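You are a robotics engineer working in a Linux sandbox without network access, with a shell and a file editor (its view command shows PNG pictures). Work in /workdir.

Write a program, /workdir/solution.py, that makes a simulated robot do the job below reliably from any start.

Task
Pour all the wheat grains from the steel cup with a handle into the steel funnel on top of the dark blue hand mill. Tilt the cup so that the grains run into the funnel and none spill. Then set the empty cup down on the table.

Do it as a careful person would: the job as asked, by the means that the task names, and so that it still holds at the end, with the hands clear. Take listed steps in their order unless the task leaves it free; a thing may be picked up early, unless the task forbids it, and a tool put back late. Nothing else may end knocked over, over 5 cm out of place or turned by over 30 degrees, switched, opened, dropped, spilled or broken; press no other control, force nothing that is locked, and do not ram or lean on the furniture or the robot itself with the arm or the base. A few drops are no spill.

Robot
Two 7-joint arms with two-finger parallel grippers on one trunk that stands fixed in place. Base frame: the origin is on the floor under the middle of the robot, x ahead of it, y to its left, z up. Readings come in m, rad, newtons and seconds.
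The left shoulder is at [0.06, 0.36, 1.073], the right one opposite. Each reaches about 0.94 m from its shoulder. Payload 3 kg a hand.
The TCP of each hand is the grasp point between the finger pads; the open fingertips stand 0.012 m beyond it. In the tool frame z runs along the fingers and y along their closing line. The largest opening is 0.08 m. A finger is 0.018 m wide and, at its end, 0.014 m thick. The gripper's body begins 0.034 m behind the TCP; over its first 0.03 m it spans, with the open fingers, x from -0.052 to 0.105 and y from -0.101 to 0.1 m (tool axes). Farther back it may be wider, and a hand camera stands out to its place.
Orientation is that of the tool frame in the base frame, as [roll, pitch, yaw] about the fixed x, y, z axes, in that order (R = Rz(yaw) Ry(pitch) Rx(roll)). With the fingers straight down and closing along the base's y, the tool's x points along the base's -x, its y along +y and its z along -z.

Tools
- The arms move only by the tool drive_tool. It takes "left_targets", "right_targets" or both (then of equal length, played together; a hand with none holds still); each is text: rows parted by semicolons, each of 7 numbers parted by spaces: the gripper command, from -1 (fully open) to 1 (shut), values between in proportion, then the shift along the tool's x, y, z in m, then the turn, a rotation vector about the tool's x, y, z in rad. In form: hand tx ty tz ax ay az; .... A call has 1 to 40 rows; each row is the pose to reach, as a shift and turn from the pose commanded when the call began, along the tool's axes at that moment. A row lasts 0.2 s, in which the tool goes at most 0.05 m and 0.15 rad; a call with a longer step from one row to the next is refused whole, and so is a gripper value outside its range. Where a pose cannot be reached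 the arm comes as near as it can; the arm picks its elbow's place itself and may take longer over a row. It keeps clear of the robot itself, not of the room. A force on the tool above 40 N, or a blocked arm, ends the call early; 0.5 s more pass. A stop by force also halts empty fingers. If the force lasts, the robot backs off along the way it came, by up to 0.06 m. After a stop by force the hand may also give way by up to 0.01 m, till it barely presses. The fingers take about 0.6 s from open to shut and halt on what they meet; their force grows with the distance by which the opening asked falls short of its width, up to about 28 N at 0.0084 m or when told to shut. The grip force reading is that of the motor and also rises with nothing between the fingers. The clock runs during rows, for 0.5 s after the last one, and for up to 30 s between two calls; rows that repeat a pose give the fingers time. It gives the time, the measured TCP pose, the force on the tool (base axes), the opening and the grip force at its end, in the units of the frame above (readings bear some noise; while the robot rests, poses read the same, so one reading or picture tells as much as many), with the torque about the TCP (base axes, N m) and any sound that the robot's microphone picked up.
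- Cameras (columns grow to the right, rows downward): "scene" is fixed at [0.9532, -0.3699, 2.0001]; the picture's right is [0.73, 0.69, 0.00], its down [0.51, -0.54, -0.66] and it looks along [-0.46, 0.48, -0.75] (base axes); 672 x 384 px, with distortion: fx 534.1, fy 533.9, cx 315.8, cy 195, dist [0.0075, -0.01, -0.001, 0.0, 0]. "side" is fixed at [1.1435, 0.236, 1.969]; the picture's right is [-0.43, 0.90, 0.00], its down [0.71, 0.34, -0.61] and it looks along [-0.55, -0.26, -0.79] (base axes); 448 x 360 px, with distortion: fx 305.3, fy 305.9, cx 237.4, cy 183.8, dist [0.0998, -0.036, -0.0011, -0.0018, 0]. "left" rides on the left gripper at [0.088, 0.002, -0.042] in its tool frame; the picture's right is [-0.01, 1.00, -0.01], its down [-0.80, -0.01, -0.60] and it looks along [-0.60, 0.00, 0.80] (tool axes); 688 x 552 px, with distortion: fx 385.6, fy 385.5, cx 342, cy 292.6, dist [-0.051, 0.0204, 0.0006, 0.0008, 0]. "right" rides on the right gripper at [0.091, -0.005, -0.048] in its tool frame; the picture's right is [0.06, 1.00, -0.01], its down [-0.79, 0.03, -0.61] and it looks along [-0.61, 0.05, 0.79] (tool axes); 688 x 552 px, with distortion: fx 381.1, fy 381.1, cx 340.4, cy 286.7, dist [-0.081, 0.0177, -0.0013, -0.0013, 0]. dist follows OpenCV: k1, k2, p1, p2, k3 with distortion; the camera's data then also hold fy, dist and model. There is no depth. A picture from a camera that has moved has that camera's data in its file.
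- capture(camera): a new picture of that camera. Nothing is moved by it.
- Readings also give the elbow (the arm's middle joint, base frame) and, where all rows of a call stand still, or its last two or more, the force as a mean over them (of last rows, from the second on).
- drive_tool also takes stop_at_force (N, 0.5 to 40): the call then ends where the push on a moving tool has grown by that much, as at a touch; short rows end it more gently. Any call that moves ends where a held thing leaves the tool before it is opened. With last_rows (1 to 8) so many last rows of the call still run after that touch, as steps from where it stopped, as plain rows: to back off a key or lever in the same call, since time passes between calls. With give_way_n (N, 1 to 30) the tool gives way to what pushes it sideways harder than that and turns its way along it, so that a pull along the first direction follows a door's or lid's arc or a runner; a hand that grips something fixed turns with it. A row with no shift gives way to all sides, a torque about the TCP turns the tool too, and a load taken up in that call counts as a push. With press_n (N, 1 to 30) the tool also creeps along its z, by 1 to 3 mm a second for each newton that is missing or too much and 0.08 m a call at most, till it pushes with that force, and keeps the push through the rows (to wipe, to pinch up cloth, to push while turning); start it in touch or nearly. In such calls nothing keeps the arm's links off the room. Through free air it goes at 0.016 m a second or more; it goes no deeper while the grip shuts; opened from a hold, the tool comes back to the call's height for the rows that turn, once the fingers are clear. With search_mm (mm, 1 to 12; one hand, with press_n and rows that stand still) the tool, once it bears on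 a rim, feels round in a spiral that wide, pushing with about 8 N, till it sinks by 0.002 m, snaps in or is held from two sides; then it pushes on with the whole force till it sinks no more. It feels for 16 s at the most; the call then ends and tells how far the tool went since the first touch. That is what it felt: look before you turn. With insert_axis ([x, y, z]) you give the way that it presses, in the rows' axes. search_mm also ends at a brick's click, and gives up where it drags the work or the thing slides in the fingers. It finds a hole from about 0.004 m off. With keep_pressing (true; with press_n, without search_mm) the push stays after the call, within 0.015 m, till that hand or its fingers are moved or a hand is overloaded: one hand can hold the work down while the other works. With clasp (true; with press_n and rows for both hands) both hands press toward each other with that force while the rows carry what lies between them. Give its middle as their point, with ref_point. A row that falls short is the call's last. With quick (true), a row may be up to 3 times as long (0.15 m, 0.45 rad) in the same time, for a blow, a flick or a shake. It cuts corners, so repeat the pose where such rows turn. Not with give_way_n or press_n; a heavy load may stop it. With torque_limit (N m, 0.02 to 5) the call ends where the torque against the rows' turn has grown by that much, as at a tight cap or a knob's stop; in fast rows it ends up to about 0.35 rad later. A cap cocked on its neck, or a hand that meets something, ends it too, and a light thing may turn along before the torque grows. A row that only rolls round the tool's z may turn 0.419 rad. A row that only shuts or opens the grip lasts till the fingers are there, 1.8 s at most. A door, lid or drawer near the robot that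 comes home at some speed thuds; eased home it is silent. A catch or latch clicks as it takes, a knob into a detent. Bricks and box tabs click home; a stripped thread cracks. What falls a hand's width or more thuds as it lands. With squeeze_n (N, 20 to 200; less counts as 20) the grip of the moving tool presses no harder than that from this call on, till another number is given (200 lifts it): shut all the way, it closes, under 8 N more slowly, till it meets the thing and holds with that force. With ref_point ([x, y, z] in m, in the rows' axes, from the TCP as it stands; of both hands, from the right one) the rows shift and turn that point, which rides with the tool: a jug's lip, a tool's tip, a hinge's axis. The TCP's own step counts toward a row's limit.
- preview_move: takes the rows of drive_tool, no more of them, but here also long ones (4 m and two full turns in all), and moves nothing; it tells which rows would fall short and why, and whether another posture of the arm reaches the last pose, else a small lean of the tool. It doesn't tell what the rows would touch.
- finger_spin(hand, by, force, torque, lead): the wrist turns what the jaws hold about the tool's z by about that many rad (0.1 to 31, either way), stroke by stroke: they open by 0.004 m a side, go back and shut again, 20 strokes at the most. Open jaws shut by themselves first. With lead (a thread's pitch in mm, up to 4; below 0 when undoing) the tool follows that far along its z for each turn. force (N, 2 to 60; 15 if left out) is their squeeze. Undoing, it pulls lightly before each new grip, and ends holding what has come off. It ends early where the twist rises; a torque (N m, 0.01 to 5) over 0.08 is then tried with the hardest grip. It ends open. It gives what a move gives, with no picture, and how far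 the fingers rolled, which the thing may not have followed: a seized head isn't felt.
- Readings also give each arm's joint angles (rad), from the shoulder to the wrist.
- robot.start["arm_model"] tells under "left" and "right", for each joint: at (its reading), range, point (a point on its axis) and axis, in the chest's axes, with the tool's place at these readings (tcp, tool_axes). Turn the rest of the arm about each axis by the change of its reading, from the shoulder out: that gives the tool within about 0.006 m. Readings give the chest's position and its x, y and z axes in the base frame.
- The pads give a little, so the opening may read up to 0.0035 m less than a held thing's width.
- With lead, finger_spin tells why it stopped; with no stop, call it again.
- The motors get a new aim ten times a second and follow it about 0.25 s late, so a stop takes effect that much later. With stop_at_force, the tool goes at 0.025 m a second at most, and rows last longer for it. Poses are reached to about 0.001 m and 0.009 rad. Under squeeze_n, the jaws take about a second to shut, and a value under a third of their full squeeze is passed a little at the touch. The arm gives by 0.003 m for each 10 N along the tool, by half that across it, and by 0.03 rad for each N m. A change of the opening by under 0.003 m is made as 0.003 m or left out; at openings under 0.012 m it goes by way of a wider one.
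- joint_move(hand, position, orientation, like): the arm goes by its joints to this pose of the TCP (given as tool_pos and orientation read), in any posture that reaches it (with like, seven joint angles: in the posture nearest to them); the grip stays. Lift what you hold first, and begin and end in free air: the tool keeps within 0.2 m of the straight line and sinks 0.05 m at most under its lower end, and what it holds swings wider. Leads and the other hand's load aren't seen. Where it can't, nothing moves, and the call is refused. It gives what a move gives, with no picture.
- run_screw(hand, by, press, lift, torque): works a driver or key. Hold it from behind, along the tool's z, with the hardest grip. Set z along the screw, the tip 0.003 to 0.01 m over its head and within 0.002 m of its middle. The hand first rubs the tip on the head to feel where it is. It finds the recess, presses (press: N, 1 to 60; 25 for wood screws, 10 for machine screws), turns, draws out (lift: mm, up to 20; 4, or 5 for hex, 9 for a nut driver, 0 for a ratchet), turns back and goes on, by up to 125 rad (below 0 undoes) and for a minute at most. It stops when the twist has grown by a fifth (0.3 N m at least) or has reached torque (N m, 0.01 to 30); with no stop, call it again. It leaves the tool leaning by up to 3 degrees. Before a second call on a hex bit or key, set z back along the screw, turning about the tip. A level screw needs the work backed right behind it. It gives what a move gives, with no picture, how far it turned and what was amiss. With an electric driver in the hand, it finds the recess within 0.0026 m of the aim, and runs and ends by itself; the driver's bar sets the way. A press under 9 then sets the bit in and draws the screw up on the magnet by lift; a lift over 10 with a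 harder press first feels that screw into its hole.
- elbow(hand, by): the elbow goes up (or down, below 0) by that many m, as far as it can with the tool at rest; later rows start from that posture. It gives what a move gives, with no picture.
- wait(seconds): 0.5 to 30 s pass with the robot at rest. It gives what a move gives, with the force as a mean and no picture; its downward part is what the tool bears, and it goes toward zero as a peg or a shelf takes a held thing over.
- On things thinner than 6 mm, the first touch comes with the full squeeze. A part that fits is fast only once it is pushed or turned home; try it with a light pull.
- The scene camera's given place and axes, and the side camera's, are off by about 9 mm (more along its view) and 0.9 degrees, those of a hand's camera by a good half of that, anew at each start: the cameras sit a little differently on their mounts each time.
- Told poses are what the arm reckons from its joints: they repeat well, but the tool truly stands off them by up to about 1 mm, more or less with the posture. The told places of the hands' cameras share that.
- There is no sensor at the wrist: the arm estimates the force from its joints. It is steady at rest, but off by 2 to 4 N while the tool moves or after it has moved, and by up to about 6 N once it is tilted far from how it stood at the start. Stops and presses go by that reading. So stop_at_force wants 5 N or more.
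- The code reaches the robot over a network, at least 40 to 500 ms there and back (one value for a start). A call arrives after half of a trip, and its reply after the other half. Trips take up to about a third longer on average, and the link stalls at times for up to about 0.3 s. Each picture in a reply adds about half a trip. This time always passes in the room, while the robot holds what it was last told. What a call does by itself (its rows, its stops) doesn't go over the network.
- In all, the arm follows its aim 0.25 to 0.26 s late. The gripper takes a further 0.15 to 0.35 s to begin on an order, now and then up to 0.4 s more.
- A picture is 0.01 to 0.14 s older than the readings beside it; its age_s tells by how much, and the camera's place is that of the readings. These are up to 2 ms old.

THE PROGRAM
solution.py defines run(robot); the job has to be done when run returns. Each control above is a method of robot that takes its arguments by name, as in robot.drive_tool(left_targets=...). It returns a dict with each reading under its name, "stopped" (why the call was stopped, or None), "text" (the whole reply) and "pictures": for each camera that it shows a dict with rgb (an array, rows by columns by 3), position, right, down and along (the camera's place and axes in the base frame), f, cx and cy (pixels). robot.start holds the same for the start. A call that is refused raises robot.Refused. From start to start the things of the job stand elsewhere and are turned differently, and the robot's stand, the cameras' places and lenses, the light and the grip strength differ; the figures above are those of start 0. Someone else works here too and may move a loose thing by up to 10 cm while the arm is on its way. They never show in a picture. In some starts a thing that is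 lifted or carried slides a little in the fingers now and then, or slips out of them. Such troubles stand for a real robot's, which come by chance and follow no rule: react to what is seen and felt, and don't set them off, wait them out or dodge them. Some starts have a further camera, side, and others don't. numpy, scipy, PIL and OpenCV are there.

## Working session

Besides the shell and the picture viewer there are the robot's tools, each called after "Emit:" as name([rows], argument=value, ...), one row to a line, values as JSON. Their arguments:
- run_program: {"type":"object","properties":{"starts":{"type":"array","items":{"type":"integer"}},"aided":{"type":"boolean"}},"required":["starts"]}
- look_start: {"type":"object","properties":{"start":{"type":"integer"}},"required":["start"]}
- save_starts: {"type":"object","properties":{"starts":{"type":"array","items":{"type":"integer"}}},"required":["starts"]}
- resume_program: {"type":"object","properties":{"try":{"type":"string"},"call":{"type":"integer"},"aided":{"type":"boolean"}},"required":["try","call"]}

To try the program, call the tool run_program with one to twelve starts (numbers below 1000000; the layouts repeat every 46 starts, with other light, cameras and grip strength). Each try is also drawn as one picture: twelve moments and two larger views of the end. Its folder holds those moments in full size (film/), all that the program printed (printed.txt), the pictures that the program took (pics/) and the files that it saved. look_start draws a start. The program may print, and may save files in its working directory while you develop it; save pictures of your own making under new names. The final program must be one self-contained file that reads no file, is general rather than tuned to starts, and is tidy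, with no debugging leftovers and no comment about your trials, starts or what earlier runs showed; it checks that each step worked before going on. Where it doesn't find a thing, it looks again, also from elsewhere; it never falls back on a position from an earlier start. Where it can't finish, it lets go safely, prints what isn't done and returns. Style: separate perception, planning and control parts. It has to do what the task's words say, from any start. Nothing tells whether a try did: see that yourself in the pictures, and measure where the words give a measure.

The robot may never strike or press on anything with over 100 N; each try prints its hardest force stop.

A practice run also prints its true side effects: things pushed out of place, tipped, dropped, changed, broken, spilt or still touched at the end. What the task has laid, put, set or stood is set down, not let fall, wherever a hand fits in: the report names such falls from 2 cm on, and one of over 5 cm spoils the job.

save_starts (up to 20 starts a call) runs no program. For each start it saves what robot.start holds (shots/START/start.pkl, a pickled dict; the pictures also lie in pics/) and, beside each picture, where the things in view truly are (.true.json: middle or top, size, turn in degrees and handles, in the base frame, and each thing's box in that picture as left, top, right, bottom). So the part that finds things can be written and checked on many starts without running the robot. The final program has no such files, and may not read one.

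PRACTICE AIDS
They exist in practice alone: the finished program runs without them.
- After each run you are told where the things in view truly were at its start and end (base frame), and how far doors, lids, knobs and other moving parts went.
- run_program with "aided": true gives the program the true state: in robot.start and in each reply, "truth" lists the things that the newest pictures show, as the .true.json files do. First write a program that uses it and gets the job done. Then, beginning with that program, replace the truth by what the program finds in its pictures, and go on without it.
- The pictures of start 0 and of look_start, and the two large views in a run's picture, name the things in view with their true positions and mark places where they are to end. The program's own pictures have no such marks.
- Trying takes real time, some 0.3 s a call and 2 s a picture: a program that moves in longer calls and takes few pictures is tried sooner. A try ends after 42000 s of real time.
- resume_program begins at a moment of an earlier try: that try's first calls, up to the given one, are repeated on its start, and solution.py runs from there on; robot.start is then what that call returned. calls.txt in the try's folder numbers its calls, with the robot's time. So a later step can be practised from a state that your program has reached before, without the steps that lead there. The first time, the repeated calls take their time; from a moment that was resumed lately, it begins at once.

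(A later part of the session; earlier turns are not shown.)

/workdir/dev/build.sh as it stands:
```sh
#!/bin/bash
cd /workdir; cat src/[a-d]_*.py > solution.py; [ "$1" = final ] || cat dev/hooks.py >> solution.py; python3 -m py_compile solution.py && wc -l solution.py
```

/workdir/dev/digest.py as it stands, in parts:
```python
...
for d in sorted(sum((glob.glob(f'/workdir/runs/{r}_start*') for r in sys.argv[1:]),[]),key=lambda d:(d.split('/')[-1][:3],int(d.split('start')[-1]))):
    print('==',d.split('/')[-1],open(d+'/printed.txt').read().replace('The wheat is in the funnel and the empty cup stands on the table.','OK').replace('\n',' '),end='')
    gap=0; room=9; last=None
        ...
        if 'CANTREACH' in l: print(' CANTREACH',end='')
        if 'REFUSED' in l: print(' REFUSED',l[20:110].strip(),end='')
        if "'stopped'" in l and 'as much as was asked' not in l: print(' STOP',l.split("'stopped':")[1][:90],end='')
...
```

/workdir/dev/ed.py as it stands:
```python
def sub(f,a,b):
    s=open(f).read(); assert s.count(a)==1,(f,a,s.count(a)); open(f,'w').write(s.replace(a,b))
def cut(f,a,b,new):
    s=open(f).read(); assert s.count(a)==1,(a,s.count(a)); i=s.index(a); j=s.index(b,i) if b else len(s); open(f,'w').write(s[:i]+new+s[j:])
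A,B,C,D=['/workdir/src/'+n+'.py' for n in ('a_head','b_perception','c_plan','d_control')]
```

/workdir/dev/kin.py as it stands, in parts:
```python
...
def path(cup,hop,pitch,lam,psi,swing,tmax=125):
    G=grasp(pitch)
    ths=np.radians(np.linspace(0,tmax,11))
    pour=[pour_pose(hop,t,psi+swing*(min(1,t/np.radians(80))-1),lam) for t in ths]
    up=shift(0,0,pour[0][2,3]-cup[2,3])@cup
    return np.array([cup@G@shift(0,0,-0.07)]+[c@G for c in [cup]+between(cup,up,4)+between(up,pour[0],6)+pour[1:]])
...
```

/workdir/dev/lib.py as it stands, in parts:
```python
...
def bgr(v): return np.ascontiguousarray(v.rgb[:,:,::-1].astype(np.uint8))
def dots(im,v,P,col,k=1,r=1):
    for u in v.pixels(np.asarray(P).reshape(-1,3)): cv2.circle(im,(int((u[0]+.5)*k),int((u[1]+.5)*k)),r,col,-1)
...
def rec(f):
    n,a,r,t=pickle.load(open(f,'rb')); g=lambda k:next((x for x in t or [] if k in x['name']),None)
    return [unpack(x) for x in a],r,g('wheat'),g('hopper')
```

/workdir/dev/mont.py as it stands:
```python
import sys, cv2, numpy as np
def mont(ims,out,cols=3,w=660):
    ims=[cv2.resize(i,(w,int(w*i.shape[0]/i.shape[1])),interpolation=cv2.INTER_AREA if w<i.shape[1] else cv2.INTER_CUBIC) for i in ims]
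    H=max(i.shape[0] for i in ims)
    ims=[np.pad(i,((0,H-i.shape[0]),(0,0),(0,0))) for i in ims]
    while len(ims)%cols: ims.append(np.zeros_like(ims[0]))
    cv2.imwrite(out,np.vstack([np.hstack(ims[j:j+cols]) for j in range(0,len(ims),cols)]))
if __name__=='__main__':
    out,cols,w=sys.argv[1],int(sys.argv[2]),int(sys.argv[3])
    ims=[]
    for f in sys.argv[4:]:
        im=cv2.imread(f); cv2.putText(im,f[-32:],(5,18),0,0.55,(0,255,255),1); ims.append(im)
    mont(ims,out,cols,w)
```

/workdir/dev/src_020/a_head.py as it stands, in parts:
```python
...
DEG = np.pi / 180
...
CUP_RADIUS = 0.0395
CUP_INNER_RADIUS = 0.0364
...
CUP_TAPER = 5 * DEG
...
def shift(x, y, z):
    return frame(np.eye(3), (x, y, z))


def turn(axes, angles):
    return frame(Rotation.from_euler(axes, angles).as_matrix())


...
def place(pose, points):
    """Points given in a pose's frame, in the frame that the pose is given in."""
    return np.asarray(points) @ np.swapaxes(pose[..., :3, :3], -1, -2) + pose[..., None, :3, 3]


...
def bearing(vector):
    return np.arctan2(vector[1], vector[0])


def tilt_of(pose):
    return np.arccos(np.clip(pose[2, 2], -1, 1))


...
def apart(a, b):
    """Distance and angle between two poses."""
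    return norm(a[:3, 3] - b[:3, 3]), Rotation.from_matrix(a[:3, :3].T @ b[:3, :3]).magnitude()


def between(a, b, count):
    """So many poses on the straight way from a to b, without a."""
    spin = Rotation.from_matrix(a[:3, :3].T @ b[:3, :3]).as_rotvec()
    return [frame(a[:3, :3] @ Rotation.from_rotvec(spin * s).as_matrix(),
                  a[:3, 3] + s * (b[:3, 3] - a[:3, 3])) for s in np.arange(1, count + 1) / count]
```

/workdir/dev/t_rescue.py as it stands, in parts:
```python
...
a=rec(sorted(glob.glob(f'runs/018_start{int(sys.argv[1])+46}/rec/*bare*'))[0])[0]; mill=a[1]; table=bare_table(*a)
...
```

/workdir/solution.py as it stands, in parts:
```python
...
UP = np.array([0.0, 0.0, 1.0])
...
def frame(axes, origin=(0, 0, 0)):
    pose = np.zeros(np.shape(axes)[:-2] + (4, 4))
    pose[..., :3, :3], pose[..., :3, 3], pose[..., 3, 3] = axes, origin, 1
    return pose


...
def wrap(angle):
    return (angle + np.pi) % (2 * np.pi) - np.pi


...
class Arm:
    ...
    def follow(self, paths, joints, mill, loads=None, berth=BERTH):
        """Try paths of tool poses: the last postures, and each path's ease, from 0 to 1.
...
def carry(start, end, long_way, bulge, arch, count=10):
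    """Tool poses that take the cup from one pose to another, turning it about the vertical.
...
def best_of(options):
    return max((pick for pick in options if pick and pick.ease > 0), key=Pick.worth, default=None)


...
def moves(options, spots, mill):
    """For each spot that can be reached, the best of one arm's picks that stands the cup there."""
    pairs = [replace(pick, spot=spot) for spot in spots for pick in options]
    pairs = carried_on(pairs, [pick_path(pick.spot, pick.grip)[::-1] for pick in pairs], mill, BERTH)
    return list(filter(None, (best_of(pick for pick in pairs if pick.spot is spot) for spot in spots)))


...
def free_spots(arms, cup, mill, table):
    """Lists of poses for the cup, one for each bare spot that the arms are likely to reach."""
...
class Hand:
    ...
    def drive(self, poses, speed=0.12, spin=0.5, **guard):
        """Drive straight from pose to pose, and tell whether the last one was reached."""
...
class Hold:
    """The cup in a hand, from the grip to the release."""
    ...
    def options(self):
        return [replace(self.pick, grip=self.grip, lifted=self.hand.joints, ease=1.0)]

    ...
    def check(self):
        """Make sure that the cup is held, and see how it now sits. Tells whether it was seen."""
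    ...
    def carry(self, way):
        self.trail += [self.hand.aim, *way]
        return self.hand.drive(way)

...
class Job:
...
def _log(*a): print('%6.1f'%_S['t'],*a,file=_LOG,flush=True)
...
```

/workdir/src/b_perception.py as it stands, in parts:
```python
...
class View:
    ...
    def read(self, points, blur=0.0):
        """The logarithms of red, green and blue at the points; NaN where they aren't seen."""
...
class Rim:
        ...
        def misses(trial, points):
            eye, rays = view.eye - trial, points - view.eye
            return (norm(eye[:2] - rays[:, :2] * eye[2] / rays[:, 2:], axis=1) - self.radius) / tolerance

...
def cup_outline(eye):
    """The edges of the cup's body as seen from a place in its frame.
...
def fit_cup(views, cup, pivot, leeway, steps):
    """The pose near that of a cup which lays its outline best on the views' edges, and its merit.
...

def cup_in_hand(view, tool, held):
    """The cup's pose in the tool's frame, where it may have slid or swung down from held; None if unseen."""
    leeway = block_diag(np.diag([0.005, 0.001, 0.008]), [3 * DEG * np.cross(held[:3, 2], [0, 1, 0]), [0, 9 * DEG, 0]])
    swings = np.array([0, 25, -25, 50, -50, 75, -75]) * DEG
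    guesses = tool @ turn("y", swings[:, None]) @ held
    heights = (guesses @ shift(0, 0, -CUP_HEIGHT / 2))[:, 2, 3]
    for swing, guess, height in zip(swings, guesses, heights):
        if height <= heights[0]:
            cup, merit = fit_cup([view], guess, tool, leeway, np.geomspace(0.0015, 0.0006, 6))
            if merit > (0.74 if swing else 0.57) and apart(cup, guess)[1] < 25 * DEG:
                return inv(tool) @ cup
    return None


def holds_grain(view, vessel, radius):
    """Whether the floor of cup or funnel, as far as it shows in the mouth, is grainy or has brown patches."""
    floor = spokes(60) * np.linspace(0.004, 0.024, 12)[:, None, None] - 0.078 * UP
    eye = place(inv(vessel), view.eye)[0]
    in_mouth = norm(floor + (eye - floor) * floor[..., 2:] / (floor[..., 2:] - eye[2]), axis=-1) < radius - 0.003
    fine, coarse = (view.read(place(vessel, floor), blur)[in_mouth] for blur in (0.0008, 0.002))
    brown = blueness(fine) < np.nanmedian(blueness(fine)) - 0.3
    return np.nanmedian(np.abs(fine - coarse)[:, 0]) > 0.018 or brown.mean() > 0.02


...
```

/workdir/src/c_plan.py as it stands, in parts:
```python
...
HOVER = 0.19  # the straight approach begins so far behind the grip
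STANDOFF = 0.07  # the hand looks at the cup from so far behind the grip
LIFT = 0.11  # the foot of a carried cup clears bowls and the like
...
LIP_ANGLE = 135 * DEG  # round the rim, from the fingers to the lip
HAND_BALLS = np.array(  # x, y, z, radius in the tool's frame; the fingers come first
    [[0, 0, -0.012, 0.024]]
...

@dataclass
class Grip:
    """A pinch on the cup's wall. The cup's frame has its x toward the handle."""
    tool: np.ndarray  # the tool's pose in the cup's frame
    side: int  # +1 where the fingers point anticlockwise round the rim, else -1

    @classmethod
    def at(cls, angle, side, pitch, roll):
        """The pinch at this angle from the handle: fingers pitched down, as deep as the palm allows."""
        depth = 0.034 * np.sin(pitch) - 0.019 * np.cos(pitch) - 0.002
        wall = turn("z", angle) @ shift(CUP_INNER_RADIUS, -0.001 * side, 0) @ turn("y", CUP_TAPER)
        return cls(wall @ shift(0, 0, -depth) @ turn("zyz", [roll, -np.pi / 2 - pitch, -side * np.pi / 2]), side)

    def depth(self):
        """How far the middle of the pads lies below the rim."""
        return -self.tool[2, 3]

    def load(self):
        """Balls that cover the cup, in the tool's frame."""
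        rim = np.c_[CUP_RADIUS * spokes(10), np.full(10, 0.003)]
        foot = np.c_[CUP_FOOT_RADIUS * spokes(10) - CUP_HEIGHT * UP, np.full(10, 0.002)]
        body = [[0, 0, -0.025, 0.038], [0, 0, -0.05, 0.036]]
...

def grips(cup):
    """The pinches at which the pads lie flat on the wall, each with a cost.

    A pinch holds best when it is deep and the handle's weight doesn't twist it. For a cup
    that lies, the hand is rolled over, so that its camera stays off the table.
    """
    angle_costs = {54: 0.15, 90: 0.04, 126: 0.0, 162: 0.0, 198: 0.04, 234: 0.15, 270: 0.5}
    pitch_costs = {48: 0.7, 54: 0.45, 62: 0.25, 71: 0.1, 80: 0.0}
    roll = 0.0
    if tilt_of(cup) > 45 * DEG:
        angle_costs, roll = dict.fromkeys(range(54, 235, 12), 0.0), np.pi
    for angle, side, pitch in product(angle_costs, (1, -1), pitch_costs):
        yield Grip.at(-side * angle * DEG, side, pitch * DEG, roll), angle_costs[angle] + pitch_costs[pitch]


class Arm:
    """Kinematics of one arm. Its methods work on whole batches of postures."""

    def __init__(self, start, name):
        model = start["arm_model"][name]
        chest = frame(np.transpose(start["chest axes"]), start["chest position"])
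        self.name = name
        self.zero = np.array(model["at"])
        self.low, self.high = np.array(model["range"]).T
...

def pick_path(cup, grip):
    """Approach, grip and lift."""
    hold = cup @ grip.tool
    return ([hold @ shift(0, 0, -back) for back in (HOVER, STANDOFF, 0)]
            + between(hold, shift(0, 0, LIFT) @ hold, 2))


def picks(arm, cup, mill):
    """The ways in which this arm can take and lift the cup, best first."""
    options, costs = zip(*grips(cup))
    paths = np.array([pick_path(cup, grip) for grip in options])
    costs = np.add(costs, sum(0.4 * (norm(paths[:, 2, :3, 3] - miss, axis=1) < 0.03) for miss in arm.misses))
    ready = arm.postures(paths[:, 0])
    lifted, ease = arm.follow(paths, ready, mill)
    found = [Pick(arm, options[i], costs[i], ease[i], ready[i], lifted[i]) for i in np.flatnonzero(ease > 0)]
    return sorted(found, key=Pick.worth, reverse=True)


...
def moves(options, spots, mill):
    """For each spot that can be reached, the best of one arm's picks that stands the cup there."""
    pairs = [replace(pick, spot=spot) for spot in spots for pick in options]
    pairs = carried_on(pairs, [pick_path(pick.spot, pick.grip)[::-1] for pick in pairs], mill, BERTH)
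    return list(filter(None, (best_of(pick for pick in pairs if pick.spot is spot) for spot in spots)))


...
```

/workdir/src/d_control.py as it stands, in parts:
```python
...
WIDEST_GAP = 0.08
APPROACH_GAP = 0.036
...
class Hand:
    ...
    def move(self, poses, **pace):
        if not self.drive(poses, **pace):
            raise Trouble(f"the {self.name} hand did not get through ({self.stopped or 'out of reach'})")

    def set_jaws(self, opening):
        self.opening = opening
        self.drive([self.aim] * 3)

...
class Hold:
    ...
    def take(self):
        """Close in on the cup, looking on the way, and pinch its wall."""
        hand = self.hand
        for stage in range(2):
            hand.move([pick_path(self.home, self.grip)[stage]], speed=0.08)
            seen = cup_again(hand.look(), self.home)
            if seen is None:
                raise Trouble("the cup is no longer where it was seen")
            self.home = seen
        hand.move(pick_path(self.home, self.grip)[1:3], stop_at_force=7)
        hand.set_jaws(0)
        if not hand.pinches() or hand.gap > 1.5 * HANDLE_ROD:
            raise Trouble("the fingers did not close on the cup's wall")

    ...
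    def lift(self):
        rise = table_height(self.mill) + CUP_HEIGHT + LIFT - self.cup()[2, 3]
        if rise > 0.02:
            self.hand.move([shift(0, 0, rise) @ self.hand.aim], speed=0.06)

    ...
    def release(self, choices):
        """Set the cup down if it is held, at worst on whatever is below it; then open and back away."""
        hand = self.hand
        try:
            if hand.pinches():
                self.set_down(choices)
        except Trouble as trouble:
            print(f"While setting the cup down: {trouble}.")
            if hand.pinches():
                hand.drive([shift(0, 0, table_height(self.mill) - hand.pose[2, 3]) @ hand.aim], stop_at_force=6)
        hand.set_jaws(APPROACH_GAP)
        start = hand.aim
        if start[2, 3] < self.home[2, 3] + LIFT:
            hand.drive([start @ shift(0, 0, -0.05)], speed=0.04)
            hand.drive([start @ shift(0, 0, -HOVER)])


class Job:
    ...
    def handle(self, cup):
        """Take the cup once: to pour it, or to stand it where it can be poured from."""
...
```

```bash
cd /workdir && n=$(grep -n "left the tool" runs/022_start120/log.txt | head -1 | cut -d: -f1); sed -n "$((n+3)),$((n+45))p" runs/022_start120/log.txt | cut -c1-200 | grep -v "joint"; cat dev/t_rescue.py; cat > dev/v_fall.py <<'EOF'
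from lib import *
ims=[]
for run in sys.argv[1:]:
    f=sorted(glob.glob(f'/workdir/runs/{run}/rec/*fallen_cup*'))[0]; a,r,c,h=rec(f); print(r,c)
    g=[x for x in sorted(glob.glob(f'/workdir/runs/{run}/rec/*locate_cups*')) if x<f][-1]
    for v in rec(g)[0][0][:2]+a[0][:1]:
        im=bgr(v)
        if r is not None: dots(im,v,place(r,np.vstack([e[0] for e in cup_outline(place(inv(r),v.eye)[0])])),(0,255,0))
        ims.append(im)
mont(ims,'viz/m.png',3,600)
EOF
dev/py dev/v_fall.py 022_start120 022_start125
```

```text
 151.8 drive r [0.387 0.029 1.201] q [ 0.55 -0.28  0.32  2.07  0.    1.18 -3.11]  room 0.212 gap 0.0358 F [ 0. -1. -2.] 
 158.9 SEE 34 bare_table 
 158.9 SEE 35 locate_cups [] true ([0.425, -0.077, 0.878], 85)
 158.9 SEE 36 locate_newcomers [array([ 0.39 , -0.09 ,  0.888])] true ([0.425, -0.077, 0.878], 85)
 171.7 SEE 37 cup_pose yaw -45 true -45.0
 171.7 SEE 38 fallen_cup tilt 87.5 true 85 err [ 1. -0. -1.]
 171.7 PLAN left ease 0.41 cost 0.77 side 1 pitch 48 ang 188 spot [0.476 0.404 0.934]
 207.9 drive l [0.32  0.45  1.452] q [ 0.1  -0.57 -0.21  1.56 -0.13  2.14 -0.75]  room 0.325 gap 0.0358 F [ 0. -2. -1.] 
 212.8 drive l [ 0.31  -0.196  1.029] q [ 1.06  0.75  0.43  1.17 -0.73  2.05 -1.24]  room 0.028 gap 0.0358 F [ 1. -1. -0.] 
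 212.8 SEE 39 cup_again tilt 87.0 true 85 err [1. 0. 1.]
 215.5 drive l [ 0.347 -0.111  0.953] q [ 0.87  0.57  0.43  1.66 -0.71  1.73 -1.16]  room 0.047 gap 0.0358 F [-0. -0.  0.] 
 215.5 SEE 40 cup_again tilt 85.9 true 85 err [ 0. -0.  1.]
 219.6 drive l [ 0.367 -0.064  0.909] q [ 0.78  0.53  0.42  1.84 -0.72  1.57 -1.14]  room 0.036 gap 0.0358 F [-0. -1. -2.] 
 221.5 drive l [ 0.366 -0.064  0.909] q [ 0.78  0.53  0.42  1.84 -0.72  1.57 -1.14]  room 0.035 gap 0.0061 F [-0.  0.  0.] 
 221.5 SEE 41 cup_in_hand tilt 86.8 true 85 err [1. 1. 1.] rot [ 0.3  0.9 -0.3] pos [-35.7   5.7  -9.1]
 223.9 drive l [ 0.366 -0.063  0.989] q [ 0.77  0.4   0.44  1.82 -0.68  1.68 -1.23]  room 0.098 gap 0.0 F [ 1.  1. -2.] {'stopped': 'stopped in row 7 (left hand): the held thing left the tool; the com
 225.6 drive l [ 0.366 -0.063  0.989] q [ 0.77  0.4   0.44  1.82 -0.68  1.68 -1.23]  room 0.098 gap 0.0358 F [ 1.  1. -2.] {'heard': 'thud'}
 227.6 drive l [ 0.352 -0.098  1.021] q [ 0.83  0.45  0.45  1.66 -0.66  1.8  -1.24]  room 0.085 gap 0.0358 F [-1.  1. -2.] 
 229.5 drive l [ 0.315 -0.195  1.115] q [ 1.09  0.74  0.43  0.96 -0.75  2.21 -1.35]  room 0.070 gap 0.0358 F [-0. -2. -1.] 
 234.4 SEE 42 bare_table 
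 234.4 SEE 43 locate_cups [] true ([0.296, -0.156, 0.033], 180)
 234.4 SEE 44 locate_newcomers [] true ([0.296, -0.156, 0.033], 180)
 240.0 SEE 45 bare_table 
 240.0 SEE 46 locate_cups [] true ([0.296, -0.156, 0.033], 180)
 240.0 SEE 47 locate_newcomers [array([ 0.59 , -0.295,  0.888]), array([0.335, 0.12 , 0.888])] true ([0.296, -0.156, 0.033], 180)
from lib import *
s,_,mill=shot(int(sys.argv[1])); arms=[Arm(s,n) for n in HANDS]
a=rec(sorted(glob.glob(f'runs/018_start{int(sys.argv[1])+46}/rec/*bare*'))[0])[0]; mill=a[1]; table=bare_table(*a)
print(mill[:3,3])
for x,y in product((0.4,0.55,0.7),(0.0,0.15,0.3)):
    line=''; t0=time.time()
    for k,h in enumerate(range(0,360,45)):
        cup=shift(x,y,table_height(mill)+0.036)@turn('zyz',[(1 if k%2 else -1)*68*DEG,85*DEG,h*DEG])@shift(0,0,0.0425)
        p=plan_rescue(arms,cup,mill,table)
        line+=' %-15s'%('-' if p is None else '%s e%.1f p%d a%d'%(p.arm.name[0],p.ease,round(np.arcsin(-p.grip.tool[2,2])/DEG),round(-p.grip.side*bearing(p.grip.tool[:3,3])/DEG)%360))
    print('%.2f %.2f'%(x,y),line,'%.1fs'%((time.time()-t0)/8),flush=True)
[[ 0.64824489  0.31174032 -0.69469168  0.38133482]
 [-0.65097296 -0.24637197 -0.7180077  -0.09244876]
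 [-0.39498451  0.91767032  0.04322515  0.88821403]
 [ 0.          0.          0.          1.        ]] {'name': 'cup of wheat', 'centre': [0.425, -0.077, 0.878], 'size': [0.127, 0.076, 0.085], 'yaw': -45.0, 'tilt': 85, 'foot_top_z': [0.815, 0.94]}
[[-0.75287502  0.3402486   0.56339161  0.59239709]
 [-0.53941902  0.17146787 -0.82439426 -0.17457237]
 [-0.37710255 -0.92456999  0.05444269  0.9000458 ]
 [ 0.          0.          0.          1.        ]] {'name': 'cup of wheat', 'centre': [0.549, -0.154, 0.887], 'size': [0.127, 0.076, 0.085], 'yaw': -144.0, 'tilt': 85, 'foot_top_z': [0.825, 0.95]}
```

View /workdir/viz/m.png

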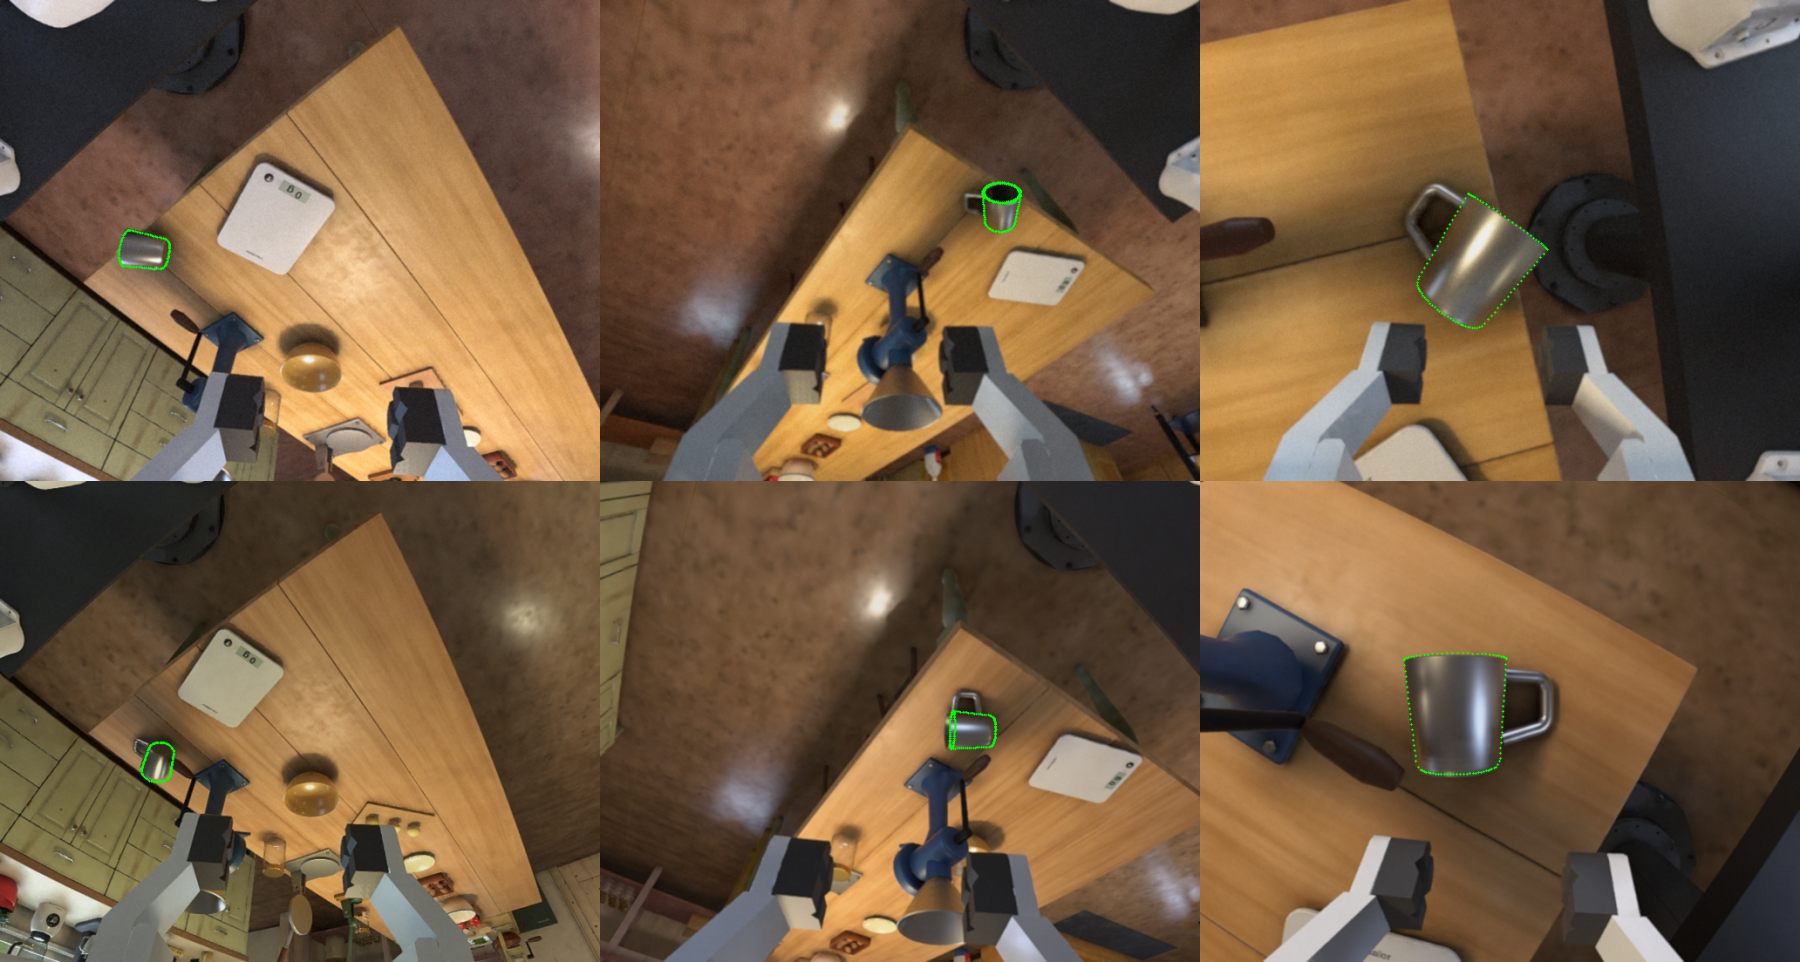

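```bash
cd /workdir && cat > /tmp/t.py <<'EOF'
from lib import *
import re
tot=0
for d in sorted(glob.glob('runs/*')):
    if not os.path.exists(d+'/log.txt'): continue
    L=open(d+'/log.txt').read().split('\n'); tot+=1
    forced=d[5:8] in('019',)
    k=[i for i,l in enumerate(L) if 'left the tool' in l]
    if not k and not forced: continue
    print(d,'forced' if forced else '',open(d+'/printed.txt').read().strip().split('\n')[-1][:70])
    for l in L[k[0] if k and not forced else 0:]:
        if 'fallen_cup' in l and 'NONE' not in l:
            a,r,c,h=rec(glob.glob(d+'/rec/%03d*'%int(l.split()[2]))[0])
            print('     lies',c['centre'],c['tilt'],'mouth',round(bearing(r[:3,2])/DEG),'mill',h and h['centre'][:2]); 
            i=L.index(l); print('       ',L[i+1][:100]); 
            print('       ',[(re.search(r'gap (\S+)',x).group(1)) for x in L[i:i+16] if 'gap 0.00' in x][:3])
            if 'None' in L[i+1]: break
print(tot)
EOF
dev/py /tmp/t.py
```

```text
runs/006_start1  
runs/006_start16  
runs/006_start24  
runs/006_start27  
runs/007_start1  
runs/007_start16  
runs/007_start27  
runs/009_start1  The wheat is in the funnel and the empty cup stands on the table.
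runs/012_start33  Not done: the cup was not found standing on the table. The cup has bee
runs/013_start14  Not done: the cup was not found standing on the table. The cup has not
runs/016_start19  Not done: the cup was not found standing on the table. The cup has bee
runs/018_start48  gone {'name': 'cup of wheat', 'centre': [0.408, -0.124, 0.022], 'size'
runs/019_start46 forced Not done: no place was found to stand the cup. The cup has been poured
     lies [0.559, 0.269, 0.891] 85 mouth 127 mill [0.749, -0.159]
         257.0 PLAN left ease 0.44 cost 0.31 side -1 pitch 62 ang 188 spot [0.48  0.416 0.949]
        ['0.0062', '0.0062']
     lies [0.57, 0.266, 0.891] 85 mouth -66 mill [0.749, -0.159]
         335.6 PLAN right ease 0.34 cost 0.49 side -1 pitch 54 ang 56 spot [0.728 0.112 0.949]
        ['0.0035', '0.0053']
runs/019_start49 forced The wheat is in the funnel and the empty cup stands on the table.
     lies [0.467, 0.215, 0.892] 85 mouth -92 mill [0.753, -0.345]
         152.3 PLAN left ease 0.52 cost 0.30 side -1 pitch 62 ang 176 spot [0.636 0.144 0.95 ]
        ['0.0061', '0.0061', '0.0061']
runs/019_start51 forced The wheat is in the funnel and the empty cup stands on the table.
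     lies [0.548, 0.391, 0.889] 85 mouth 103 mill [0.735, -0.133]
         165.4 PLAN left ease 0.52 cost 0.30 side -1 pitch 62 ang 176 spot [0.664 0.304 0.946]
        ['0.0056', '0.0056', '0.0056']
runs/019_start52 forced The wheat is in the funnel and the empty cup stands on the table.
runs/019_start54 forced The wheat is in the funnel and the empty cup stands on the table.
runs/019_start55 forced Not done: the cup was not found on the table. The cup has been poured.
runs/019_start56 forced The wheat is in the funnel and the empty cup stands on the table.
     lies [0.481, -0.089, 0.898] 30 mouth -34 mill [0.691, -0.177]
         169.6 PLAN right ease 1.00 cost 0.29 side -1 pitch 62 ang 128 spot [0.456 0.252 0.943]
        ['0.003', '0.0029', '0.0029']
runs/019_start57 forced The wheat is in the funnel and the empty cup stands on the table.
     lies [0.45, 0.171, 0.886] 85 mouth 6 mill [0.661, -0.249]
         106.9 PLAN left ease 0.66 cost 0.53 side 1 pitch 54 ang 176 spot [0.484 0.324 0.943]
        ['0.006', '0.006', '0.006']
runs/019_start59 forced Not done: the cup was not found on the table. The cup has been poured.
runs/019_start61 forced Not done: the cup was not seen empty. The cup has been poured.
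     lies [0.454, -0.1, 0.886] 85 mouth -150 mill [0.7, -0.087]
         162.9 PLAN left ease 0.52 cost 0.32 side 1 pitch 62 ang 176 spot [0.428 0.376 0.942]
        []
     lies [0.454, -0.1, 0.886] 85 mouth -150 mill [0.7, -0.087]
         226.9 PLAN left ease 0.54 cost 0.70 side 1 pitch 62 ang 176 spot [ 0.48  -0.236  0.942]
        []
     lies [0.454, -0.1, 0.886] 85 mouth -149 mill [0.7, -0.087]
         292.8 PLAN None
        []
runs/019_start64 forced The wheat is in the funnel and the empty cup stands on the table.
     lies [0.432, 0.041, 0.886] 67 mouth 77 mill [0.693, -0.184]
         161.2 PLAN left ease 1.00 cost 0.04 side 1 pitch 79 ang 176 spot [0.524 0.336 0.935]
        []
     lies [0.424, -0.011, 0.879] 85 mouth 44 mill [0.693, -0.184]
         223.3 PLAN left ease 0.77 cost 0.31 side 1 pitch 62 ang 176 spot [0.524 0.336 0.935]
        ['0.0062', '0.0062']
runs/019_start69 forced Not done: the right arm found no free way. The cup has been poured.
runs/022_start120  Not done: the cup was not found on the table. The cup has been poured.
     lies [0.425, -0.077, 0.878] 85 mouth -134 mill [0.734, -0.096]
         171.7 PLAN left ease 0.41 cost 0.77 side 1 pitch 48 ang 188 spot [0.476 0.404 0.934]
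        ['0.0061']
runs/022_start122  Not done: the cup was not found on the table. The cup has been poured.
runs/022_start125  Not done: the cup was not seen standing empty on the table. The cup ha
     lies [0.549, -0.154, 0.887] 85 mouth -56 mill [0.747, -0.068]
         234.0 PLAN None
        []
107
```

```bash
cd /workdir && cp -r src dev/src_022 && cat > /tmp/e.py <<'EOF'
from ed import *
cut(B,"def cup_in_hand(","def holds_grain(",'''def cup_in_hand(view, tool, held):
    """The cup's pose in the tool's frame, where it may have slid or turned from held; None if unseen."""
    leeway = block_diag(np.diag([0.005, 0.001, 0.008]), [3 * DEG * np.cross(held[:3, 2], [0, 1, 0]), [0, 9 * DEG, 0]])
    cup, merit = fit_cup([view], tool @ held, tool, leeway, np.geomspace(0.0015, 0.0006, 6))
    return inv(tool) @ cup if merit > 0.57 and apart(cup, tool @ held)[1] < 25 * DEG else None


''')
cut(C,"@dataclass\nclass Grip:","    def depth(self)",'''@dataclass
class Grip:
    """A pinch on the cup's wall. The cup's frame has its x toward the handle."""
    tool: np.ndarray  # the tool's pose in the frame of the held cup
    entry: np.ndarray  # the same before the fingers shut
    slant: float  # the wall then takes up so much more of the gap between them
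    side: int  # +1 where the fingers point anticlockwise round the rim, else -1

    @classmethod
    def at(cls, angle, side, pitch, lean=0.0):
        """The pinch at this angle from the handle: fingers pitched down, as deep as the palm allows.

        Where the hand leans outward, the cup swings into line with the fingers as they shut.
        """
        depth = 0.034 * np.sin(pitch) - 0.019 * np.cos(pitch) - 0.002
        slant = (depth + FINGERTIP) * np.tan(lean)
        wall = turn("z", angle) @ shift(CUP_INNER_RADIUS, -0.001 * side, 0) @ turn("y", CUP_TAPER)
        pinch = shift(0, 0, -depth) @ turn("yz", [-np.pi / 2 - pitch, -side * np.pi / 2])
        return cls(wall @ pinch, wall @ turn("y", lean) @ shift(slant / 2, 0, 0) @ pinch, slant, side)

''')
cut(C,"def grips(cup):","class Arm:",'''def grips(cup):
    """The pinches at which the pads lie flat on the wall, each with a cost.

    A pinch holds best when it is deep and the handle's weight doesn't twist it. A cup that
    lies on its side is taken from above, by the top of its wall.
    """
    if tilt_of(cup) < 50 * DEG:
        angle_costs = {54: 0.15, 90: 0.04, 126: 0.0, 162: 0.0, 198: 0.04, 234: 0.15, 270: 0.5}
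        pitch_costs = {48: 0.7, 54: 0.45, 62: 0.25, 71: 0.1, 80: 0.0}
        for angle, side, pitch in product(angle_costs, (1, -1), pitch_costs):
            yield Grip.at(-side * angle * DEG, side, pitch * DEG), angle_costs[angle] + pitch_costs[pitch]
    elif tilt_of(cup) < 100 * DEG:
        for aside, side, lean in product((0, 20, -20), (1, -1), (35, 50)):
            yield Grip.at(bearing(cup[2]) + aside * DEG, side, 80 * DEG, lean * DEG), abs(aside) / 100


''')
sub(C,"HAND_BALLS = np.array(","FINGERTIP = 0.012  # beyond the TCP\nHAND_BALLS = np.array(")
cut(C,"def pick_path(","def picks(",'''def pick_path(grasp):
    """Tool poses for approach, grasp and lift."""
    return ([grasp @ shift(0, 0, -back) for back in (HOVER, STANDOFF, 0)]
            + between(grasp, shift(0, 0, LIFT) @ grasp, 2))


''')
sub(C,"pick_path(cup, grip) for grip","pick_path(cup @ grip.entry) for grip")
sub(C,"pick_path(pick.spot, pick.grip)","pick_path(pick.spot @ pick.grip.tool)")
sub(D,"pick_path(self.home, self.grip)[stage]","pick_path(self.home @ self.grip.entry)[stage]")
sub(D,'''        hand.move(pick_path(self.home, self.grip)[1:3], stop_at_force=7)
        hand.set_jaws(0)
''','''        hand.move(pick_path(self.home @ self.grip.entry)[1:3], stop_at_force=7)
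        hand.set_jaws(0)
        if self.grip.slant:  # the cup needs room to swing
            hand.move([shift(0, 0, CUP_RADIUS) @ hand.aim] * 3, speed=0.025)
''')
sub(D,"        hand.set_jaws(APPROACH_GAP)\n        hand.arm.misses.append((cup @ pick.grip.tool)","        hand.set_jaws(min(APPROACH_GAP + pick.grip.slant, WIDEST_GAP))\n        hand.arm.misses.append((cup @ pick.grip.entry)")
EOF
dev/py /tmp/e.py && sed -i "s/'%s e%.1f p%d a%d'%(p.arm.name\[0\],p.ease,.*))$/'%s e%.1f s%d c%.1f'%(p.arm.name[0],p.ease,p.grip.slant*1000,p.cost))/" dev/t_rescue.py && ls runs | grep 018 | head -3; export OMP_NUM_THREADS=1 OPENBLAS_NUM_THREADS=1; time dev/py dev/t_rescue.py 2
```

```text
018_start46
018_start47
018_start48
[ 0.67138533 -0.14893196  1.21743585]
0.40 0.00  l e1.0 s47 c0.3 r e1.0 s47 c0.0 r e1.0 s47 c0.0 r e1.0 s47 c0.0 l e1.0 s47 c0.0 l e1.0 s47 c0.0 r e1.0 s47 c0.0 l e0.5 s47 c0.0 2.8s
0.40 0.15  l e1.0 s47 c0.1 l e1.0 s47 c0.0 l e1.0 s47 c0.2 r e1.0 s47 c0.1 r e1.0 s47 c0.0 r e1.0 s47 c0.0 r e1.0 s47 c0.0 l e1.0 s47 c0.1 2.4s
0.40 0.30  l e1.0 s47 c0.1 l e1.0 s47 c0.0 l e1.0 s47 c0.2 l e0.4 s47 c0.2 r e1.0 s47 c0.2 r e1.0 s47 c0.0 r e1.0 s47 c0.0 r e1.0 s47 c0.0 2.0s
0.55 0.00  l e0.9 s47 c0.3 l e1.0 s47 c0.0 r e1.0 s47 c0.0 l e1.0 s47 c0.0 l e1.0 s47 c0.0 r e1.0 s47 c0.2 -               -               2.0s
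0.55 0.15  l e1.0 s47 c0.3 l e1.0 s47 c0.0 l e1.0 s47 c0.0 l e1.0 s47 c0.0 l e1.0 s47 c0.0 r e1.0 s47 c0.0 l e1.0 s47 c0.1 l e0.7 s47 c0.1 2.5s
0.55 0.30  l e1.0 s47 c0.1 l e1.0 s47 c0.1 l e1.0 s47 c0.0 l e1.0 s47 c0.0 r e1.0 s47 c0.2 l e1.0 s47 c0.0 l e1.0 s47 c0.0 l e1.0 s47 c0.1 2.8s
0.70 0.00  -               l e0.8 s47 c0.3 l e1.0 s47 c0.1 l e1.0 s47 c0.0 l e1.0 s47 c0.2 l e0.1 s47 c0.3 -               -               1.3s
0.70 0.15  -               l e1.0 s47 c0.3 l e1.0 s47 c0.0 l e1.0 s47 c0.0 l e1.0 s47 c0.0 l e1.0 s47 c0.1 l e0.8 s47 c0.3 -               1.6s
0.70 0.30  -               l e0.9 s47 c0.3 l e1.0 s47 c0.0 l e1.0 s47 c0.0 l e1.0 s47 c0.0 l e1.0 s47 c0.0 l e1.0 s47 c0.1 l e0.2 s47 c0.3 1.9s
real	2m35.536s
user	2m25.674s
sys	0m0.524s
```

```bash
cd /workdir && cat > dev/x_lay.py <<'EOF'


_pour=Hold.pour; _sd=Hold.set_down; _S['lays']=None
def _pd(self):
    _pour(self); _S['lays']=0
Hold.pour=_pd
def _lay(self,choices):
    if _S['lays'] is None or _S['lays']>=3 or self.cup()[2,3]<self.home[2,3]+0.06: return _sd(self,choices)
    rng=np.random.default_rng(); hand=self.hand
    spots=list(islice(free_spots([hand.arm],self.home,self.mill,(_S['job'].table[0],_S['job'].table[1]-0.03)),4))
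    move=best_of(moves(self.options(),spots[rng.integers(len(spots))],self.mill)) if spots else None
    if not move or not self.carry(move.way): return _sd(self,choices)
    self.check()
    for h in rng.uniform(0,2*np.pi,30):
        if abs(wrap(h-bearing(move.spot[:,0])))<1: continue
        c=shift(*move.spot[:3,3]-0.02*UP)@turn('z',h)@turn('y',50*DEG)@turn('z',-h)@frame(move.spot[:3,:3])@shift(0,0,0.0425)
        g=c@self.grip.tool; path=[shift(0,0,0.06)@g,g,g@shift(0,0,-0.1)]
        if hand.arm.follow([between(hand.aim,path[0],4)+path[1:]],hand.joints,self.mill,berth=0.1)[1][0]>0:
            _S['lays']+=1; _log('LAY',round(h/DEG))
            hand.drive(path[:2]); hand.set_jaws(0.05); hand.drive(path[2:],speed=0.05); hand.drive([shift(0,0,0.1)@hand.aim]); return
    return _sd(self,choices)
Hold.set_down=_lay
_do=Job.do
def _do2(self): _S['job']=self; return _do(self)
Job.do=_do2
EOF
sed -i "s/        if 'REFUSED' in l:/        if ' LAY ' in l: print(l[6:].rstrip(),end='')\n        if 'REFUSED' in l:/" dev/digest.py; dev/build.sh; cat dev/x_lay.py >> solution.py
```

```text
1293 solution.py
```

Emit:
run_program(starts=[49,51,52,54,56,57,64,116], aided=true)

```text
start 49: the program ran to its end; ended at 367 s after 160 calls; force stops 0; side effects: wheat cup tipped; picture: runs/023_start49/film.png
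truly, at the start (base frame, m): cup of wheat middle [0.683, 0.231, 0.908], turned 67.0 degrees; grain mill's hopper middle [0.753, -0.345, 1.183], turned 3.0 degrees
truly, at the end (base frame, m): cup of wheat middle [0.484, -0.155, 0.032], turned -34.0 degrees; grain mill's hopper middle [0.753, -0.345, 1.183], turned 3.0 degrees
truly, parts that move: grain mill crank turns from 0 (shut) to 360 (open) degrees: 0 at the start, 0 to 1.7 on the way, 1.7 at the end; burr screw turns from 0 (shut) to 90 (open) degrees: 0 at the start, 0 to 0 on the way, 0 at the end; kitchen scale tare button slides from 0 (shut) to 2 (open) mm: -0 at the start, -0 to -0 on the way, -0 at the end; table right north drawer slides from 0 (shut) to 288 (open) mm: 0 at the start, 0 to 0 on the way, 0 at the end; grain mill crank grip turns from 0 (shut) to 360 (open) degrees: 0 at the start, -17.9 to 0 on the way, -17.9 at the end
While setting the cup down: the cup has slipped out of the fingers.
Not done: the cup was not found on the table. The cup has been poured.

start 51: the program ran to its end; ended at 182 s after 97 calls; force stops 0; side effects: none; picture: runs/023_start51/film.png
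truly, at the start (base frame, m): cup of wheat middle [0.704, 0.084, 0.904], turned -44.0 degrees; grain mill's hopper middle [0.735, -0.133, 1.179], turned 1.0 degrees
truly, at the end (base frame, m): cup of wheat middle [0.492, 0.329, 0.904], turned -29.0 degrees; grain mill's hopper middle [0.735, -0.133, 1.179], turned 1.0 degrees
truly, parts that move: grain mill crank turns from 0 (shut) to 360 (open) degrees: 0 at the start, 0 to 0 on the way, 0 at the end; burr screw turns from 0 (shut) to 90 (open) degrees: 0 at the start, 0 to 0 on the way, 0 at the end; grain mill crank grip turns from 0 (shut) to 360 (open) degrees: 0 at the start, 0 to 0 on the way, 0 at the end; kitchen scale tare button slides from 0 (shut) to 2 (open) mm: -0 at the start, -0 to -0 on the way, -0 at the end
The wheat is in the funnel and the empty cup stands on the table.

start 52: the program ran to its end; ended at 196 s after 97 calls; force stops 0; side effects: none; picture: runs/023_start52/film.png
truly, at the start (base frame, m): cup of wheat middle [0.863, 0.299, 0.899], turned -62.0 degrees; grain mill's hopper middle [0.717, -0.139, 1.174], turned 5.0 degrees
truly, at the end (base frame, m): cup of wheat middle [0.478, -0.078, 0.899], turned -60.0 degrees; grain mill's hopper middle [0.717, -0.139, 1.174], turned 5.0 degrees
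truly, parts that move: grain mill crank turns from 0 (shut) to 360 (open) degrees: 0 at the start, 0 to 0 on the way, 0 at the end; burr screw turns from 0 (shut) to 90 (open) degrees: 0 at the start, 0 to 0 on the way, 0 at the end; kitchen scale tare button slides from 0 (shut) to 2 (open) mm: -0 at the start, -0 to -0 on the way, -0 at the end; grain mill crank grip turns from 0 (shut) to 360 (open) degrees: 0 at the start, 0 to 0 on the way, 0 at the end
The wheat is in the funnel and the empty cup stands on the table.

start 54: the program ran to its end; ended at 158 s after 85 calls; force stops 0; side effects: none; picture: runs/023_start54/film.png
truly, at the start (base frame, m): cup of wheat middle [0.675, 0.248, 0.899], turned 76.0 degrees; grain mill's hopper middle [0.667, -0.213, 1.174], turned 5.0 degrees
truly, at the end (base frame, m): cup of wheat middle [0.552, 0.086, 0.899], turned -147.0 degrees; grain mill's hopper middle [0.667, -0.213, 1.174], turned 5.0 degrees
truly, parts that move: burr screw turns from 0 (shut) to 90 (open) degrees: 0 at the start, 0 to 0 on the way, 0 at the end; grain mill crank turns from 0 (shut) to 360 (open) degrees: 0 at the start, 0 to 0 on the way, 0 at the end; kitchen scale tare button slides from 0 (shut) to 2 (open) mm: -0 at the start, -0 to -0 on the way, -0 at the end; grain mill crank grip turns from 0 (shut) to 360 (open) degrees: 0 at the start, 0 to 0 on the way, 0 at the end
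The wheat is in the funnel and the empty cup stands on the table.

start 56: the program ran to its end; ended at 183 s after 99 calls; force stops 0; side effects: none; picture: runs/023_start56/film.png
truly, at the start (base frame, m): cup of wheat middle [0.819, -0.043, 0.901], turned -175.0 degrees; grain mill's hopper middle [0.691, -0.177, 1.176], turned -6.0 degrees
truly, at the end (base frame, m): cup of wheat middle [0.506, 0.283, 0.901], turned -31.0 degrees; grain mill's hopper middle [0.691, -0.177, 1.176], turned -6.0 degrees
truly, parts that move: grain mill crank turns from 0 (shut) to 360 (open) degrees: 0 at the start, 0 to 0 on the way, 0 at the end; burr screw turns from 0 (shut) to 90 (open) degrees: 0 at the start, 0 to 0 on the way, 0 at the end; grain mill crank grip turns from 0 (shut) to 360 (open) degrees: 0 at the start, 0 to 0 on the way, 0 at the end; kitchen scale tare button slides from 0 (shut) to 2 (open) mm: -0 at the start, -0 to -0 on the way, -0 at the end; table left south drawer slides from 0 (shut) to 288 (open) mm: 0 at the start, 0 to 0 on the way, 0 at the end
Looking again, because the cup has slid toward the fingertips.
The wheat is in the funnel and the empty cup stands on the table.

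start 57: the program ran to its end; ended at 121 s after 59 calls; force stops 0; side effects: none; picture: runs/023_start57/film.png
truly, at the start (base frame, m): cup of wheat middle [0.372, 0.157, 0.902], turned -156.0 degrees; grain mill's hopper middle [0.661, -0.249, 1.177], turned 4.0 degrees
truly, at the end (base frame, m): cup of wheat middle [0.627, -0.022, 0.902], turned 164.0 degrees; grain mill's hopper middle [0.661, -0.249, 1.177], turned 4.0 degrees
truly, parts that move: grain mill crank turns from 0 (shut) to 360 (open) degrees: 0 at the start, 0 to 0 on the way, 0 at the end; burr screw turns from 0 (shut) to 90 (open) degrees: 0 at the start, 0 to 0 on the way, 0 at the end; kitchen scale tare button slides from 0 (shut) to 2 (open) mm: -0 at the start, -0 to -0 on the way, -0 at the end; grain mill crank grip turns from 0 (shut) to 360 (open) degrees: 0 at the start, 0 to 0 on the way, 0 at the end
The wheat is in the funnel and the empty cup stands on the table.

start 64: the program ran to its end; ended at 168 s after 86 calls; force stops 0; side effects: none; picture: runs/023_start64/film.png
truly, at the start (base frame, m): cup of wheat middle [0.728, 0.267, 0.894], turned 126.0 degrees; grain mill's hopper middle [0.693, -0.184, 1.169], turned -2.0 degrees
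truly, at the end (base frame, m): cup of wheat middle [0.454, -0.016, 0.894], turned 0.0 degrees; grain mill's hopper middle [0.693, -0.184, 1.169], turned -2.0 degrees
truly, parts that move: grain mill crank turns from 0 (shut) to 360 (open) degrees: 0 at the start, 0 to 0 on the way, 0 at the end; burr screw turns from 0 (shut) to 90 (open) degrees: 0 at the start, 0 to 0 on the way, 0 at the end; kitchen scale tare button slides from 0 (shut) to 2 (open) mm: -0 at the start, -0 to -0 on the way, -0 at the end; grain mill crank grip turns from 0 (shut) to 360 (open) degrees: 0 at the start, 0 to 0 on the way, 0 at the end; table right north drawer slides from 0 (shut) to 288 (open) mm: 0 at the start, 0 to 0 on the way, 0 at the end
The wheat is in the funnel and the empty cup stands on the table.

start 116: the program ran to its end; ended at 205 s after 96 calls; force stops 0; side effects: none; picture: runs/023_start116/film.png
truly, at the start (base frame, m): cup of wheat middle [0.694, 0.148, 0.901], turned -138.0 degrees; grain mill's hopper middle [0.686, -0.086, 1.176], turned 1.0 degrees
truly, at the end (base frame, m): cup of wheat middle [0.415, 0.002, 0.901], turned -60.0 degrees; grain mill's hopper middle [0.686, -0.086, 1.176], turned 1.0 degrees
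truly, parts that move: grain mill crank turns from 0 (shut) to 360 (open) degrees: 0 at the start, 0 to 0 on the way, 0 at the end; burr screw turns from 0 (shut) to 90 (open) degrees: 0 at the start, 0 to 0 on the way, 0 at the end; grain mill crank grip turns from 0 (shut) to 360 (open) degrees: 0 at the start, 0 to 0 on the way, 0 at the end; kitchen scale tare button slides from 0 (shut) to 2 (open) mm: -0 at the start, -0 to -0 on the way, -0 at the end; table left south drawer slides from 0 (shut) to 288 (open) mm: 0 at the start, 0 to 0 on the way, 0 at the end
The wheat is in the funnel and the empty cup stands on the table.
```

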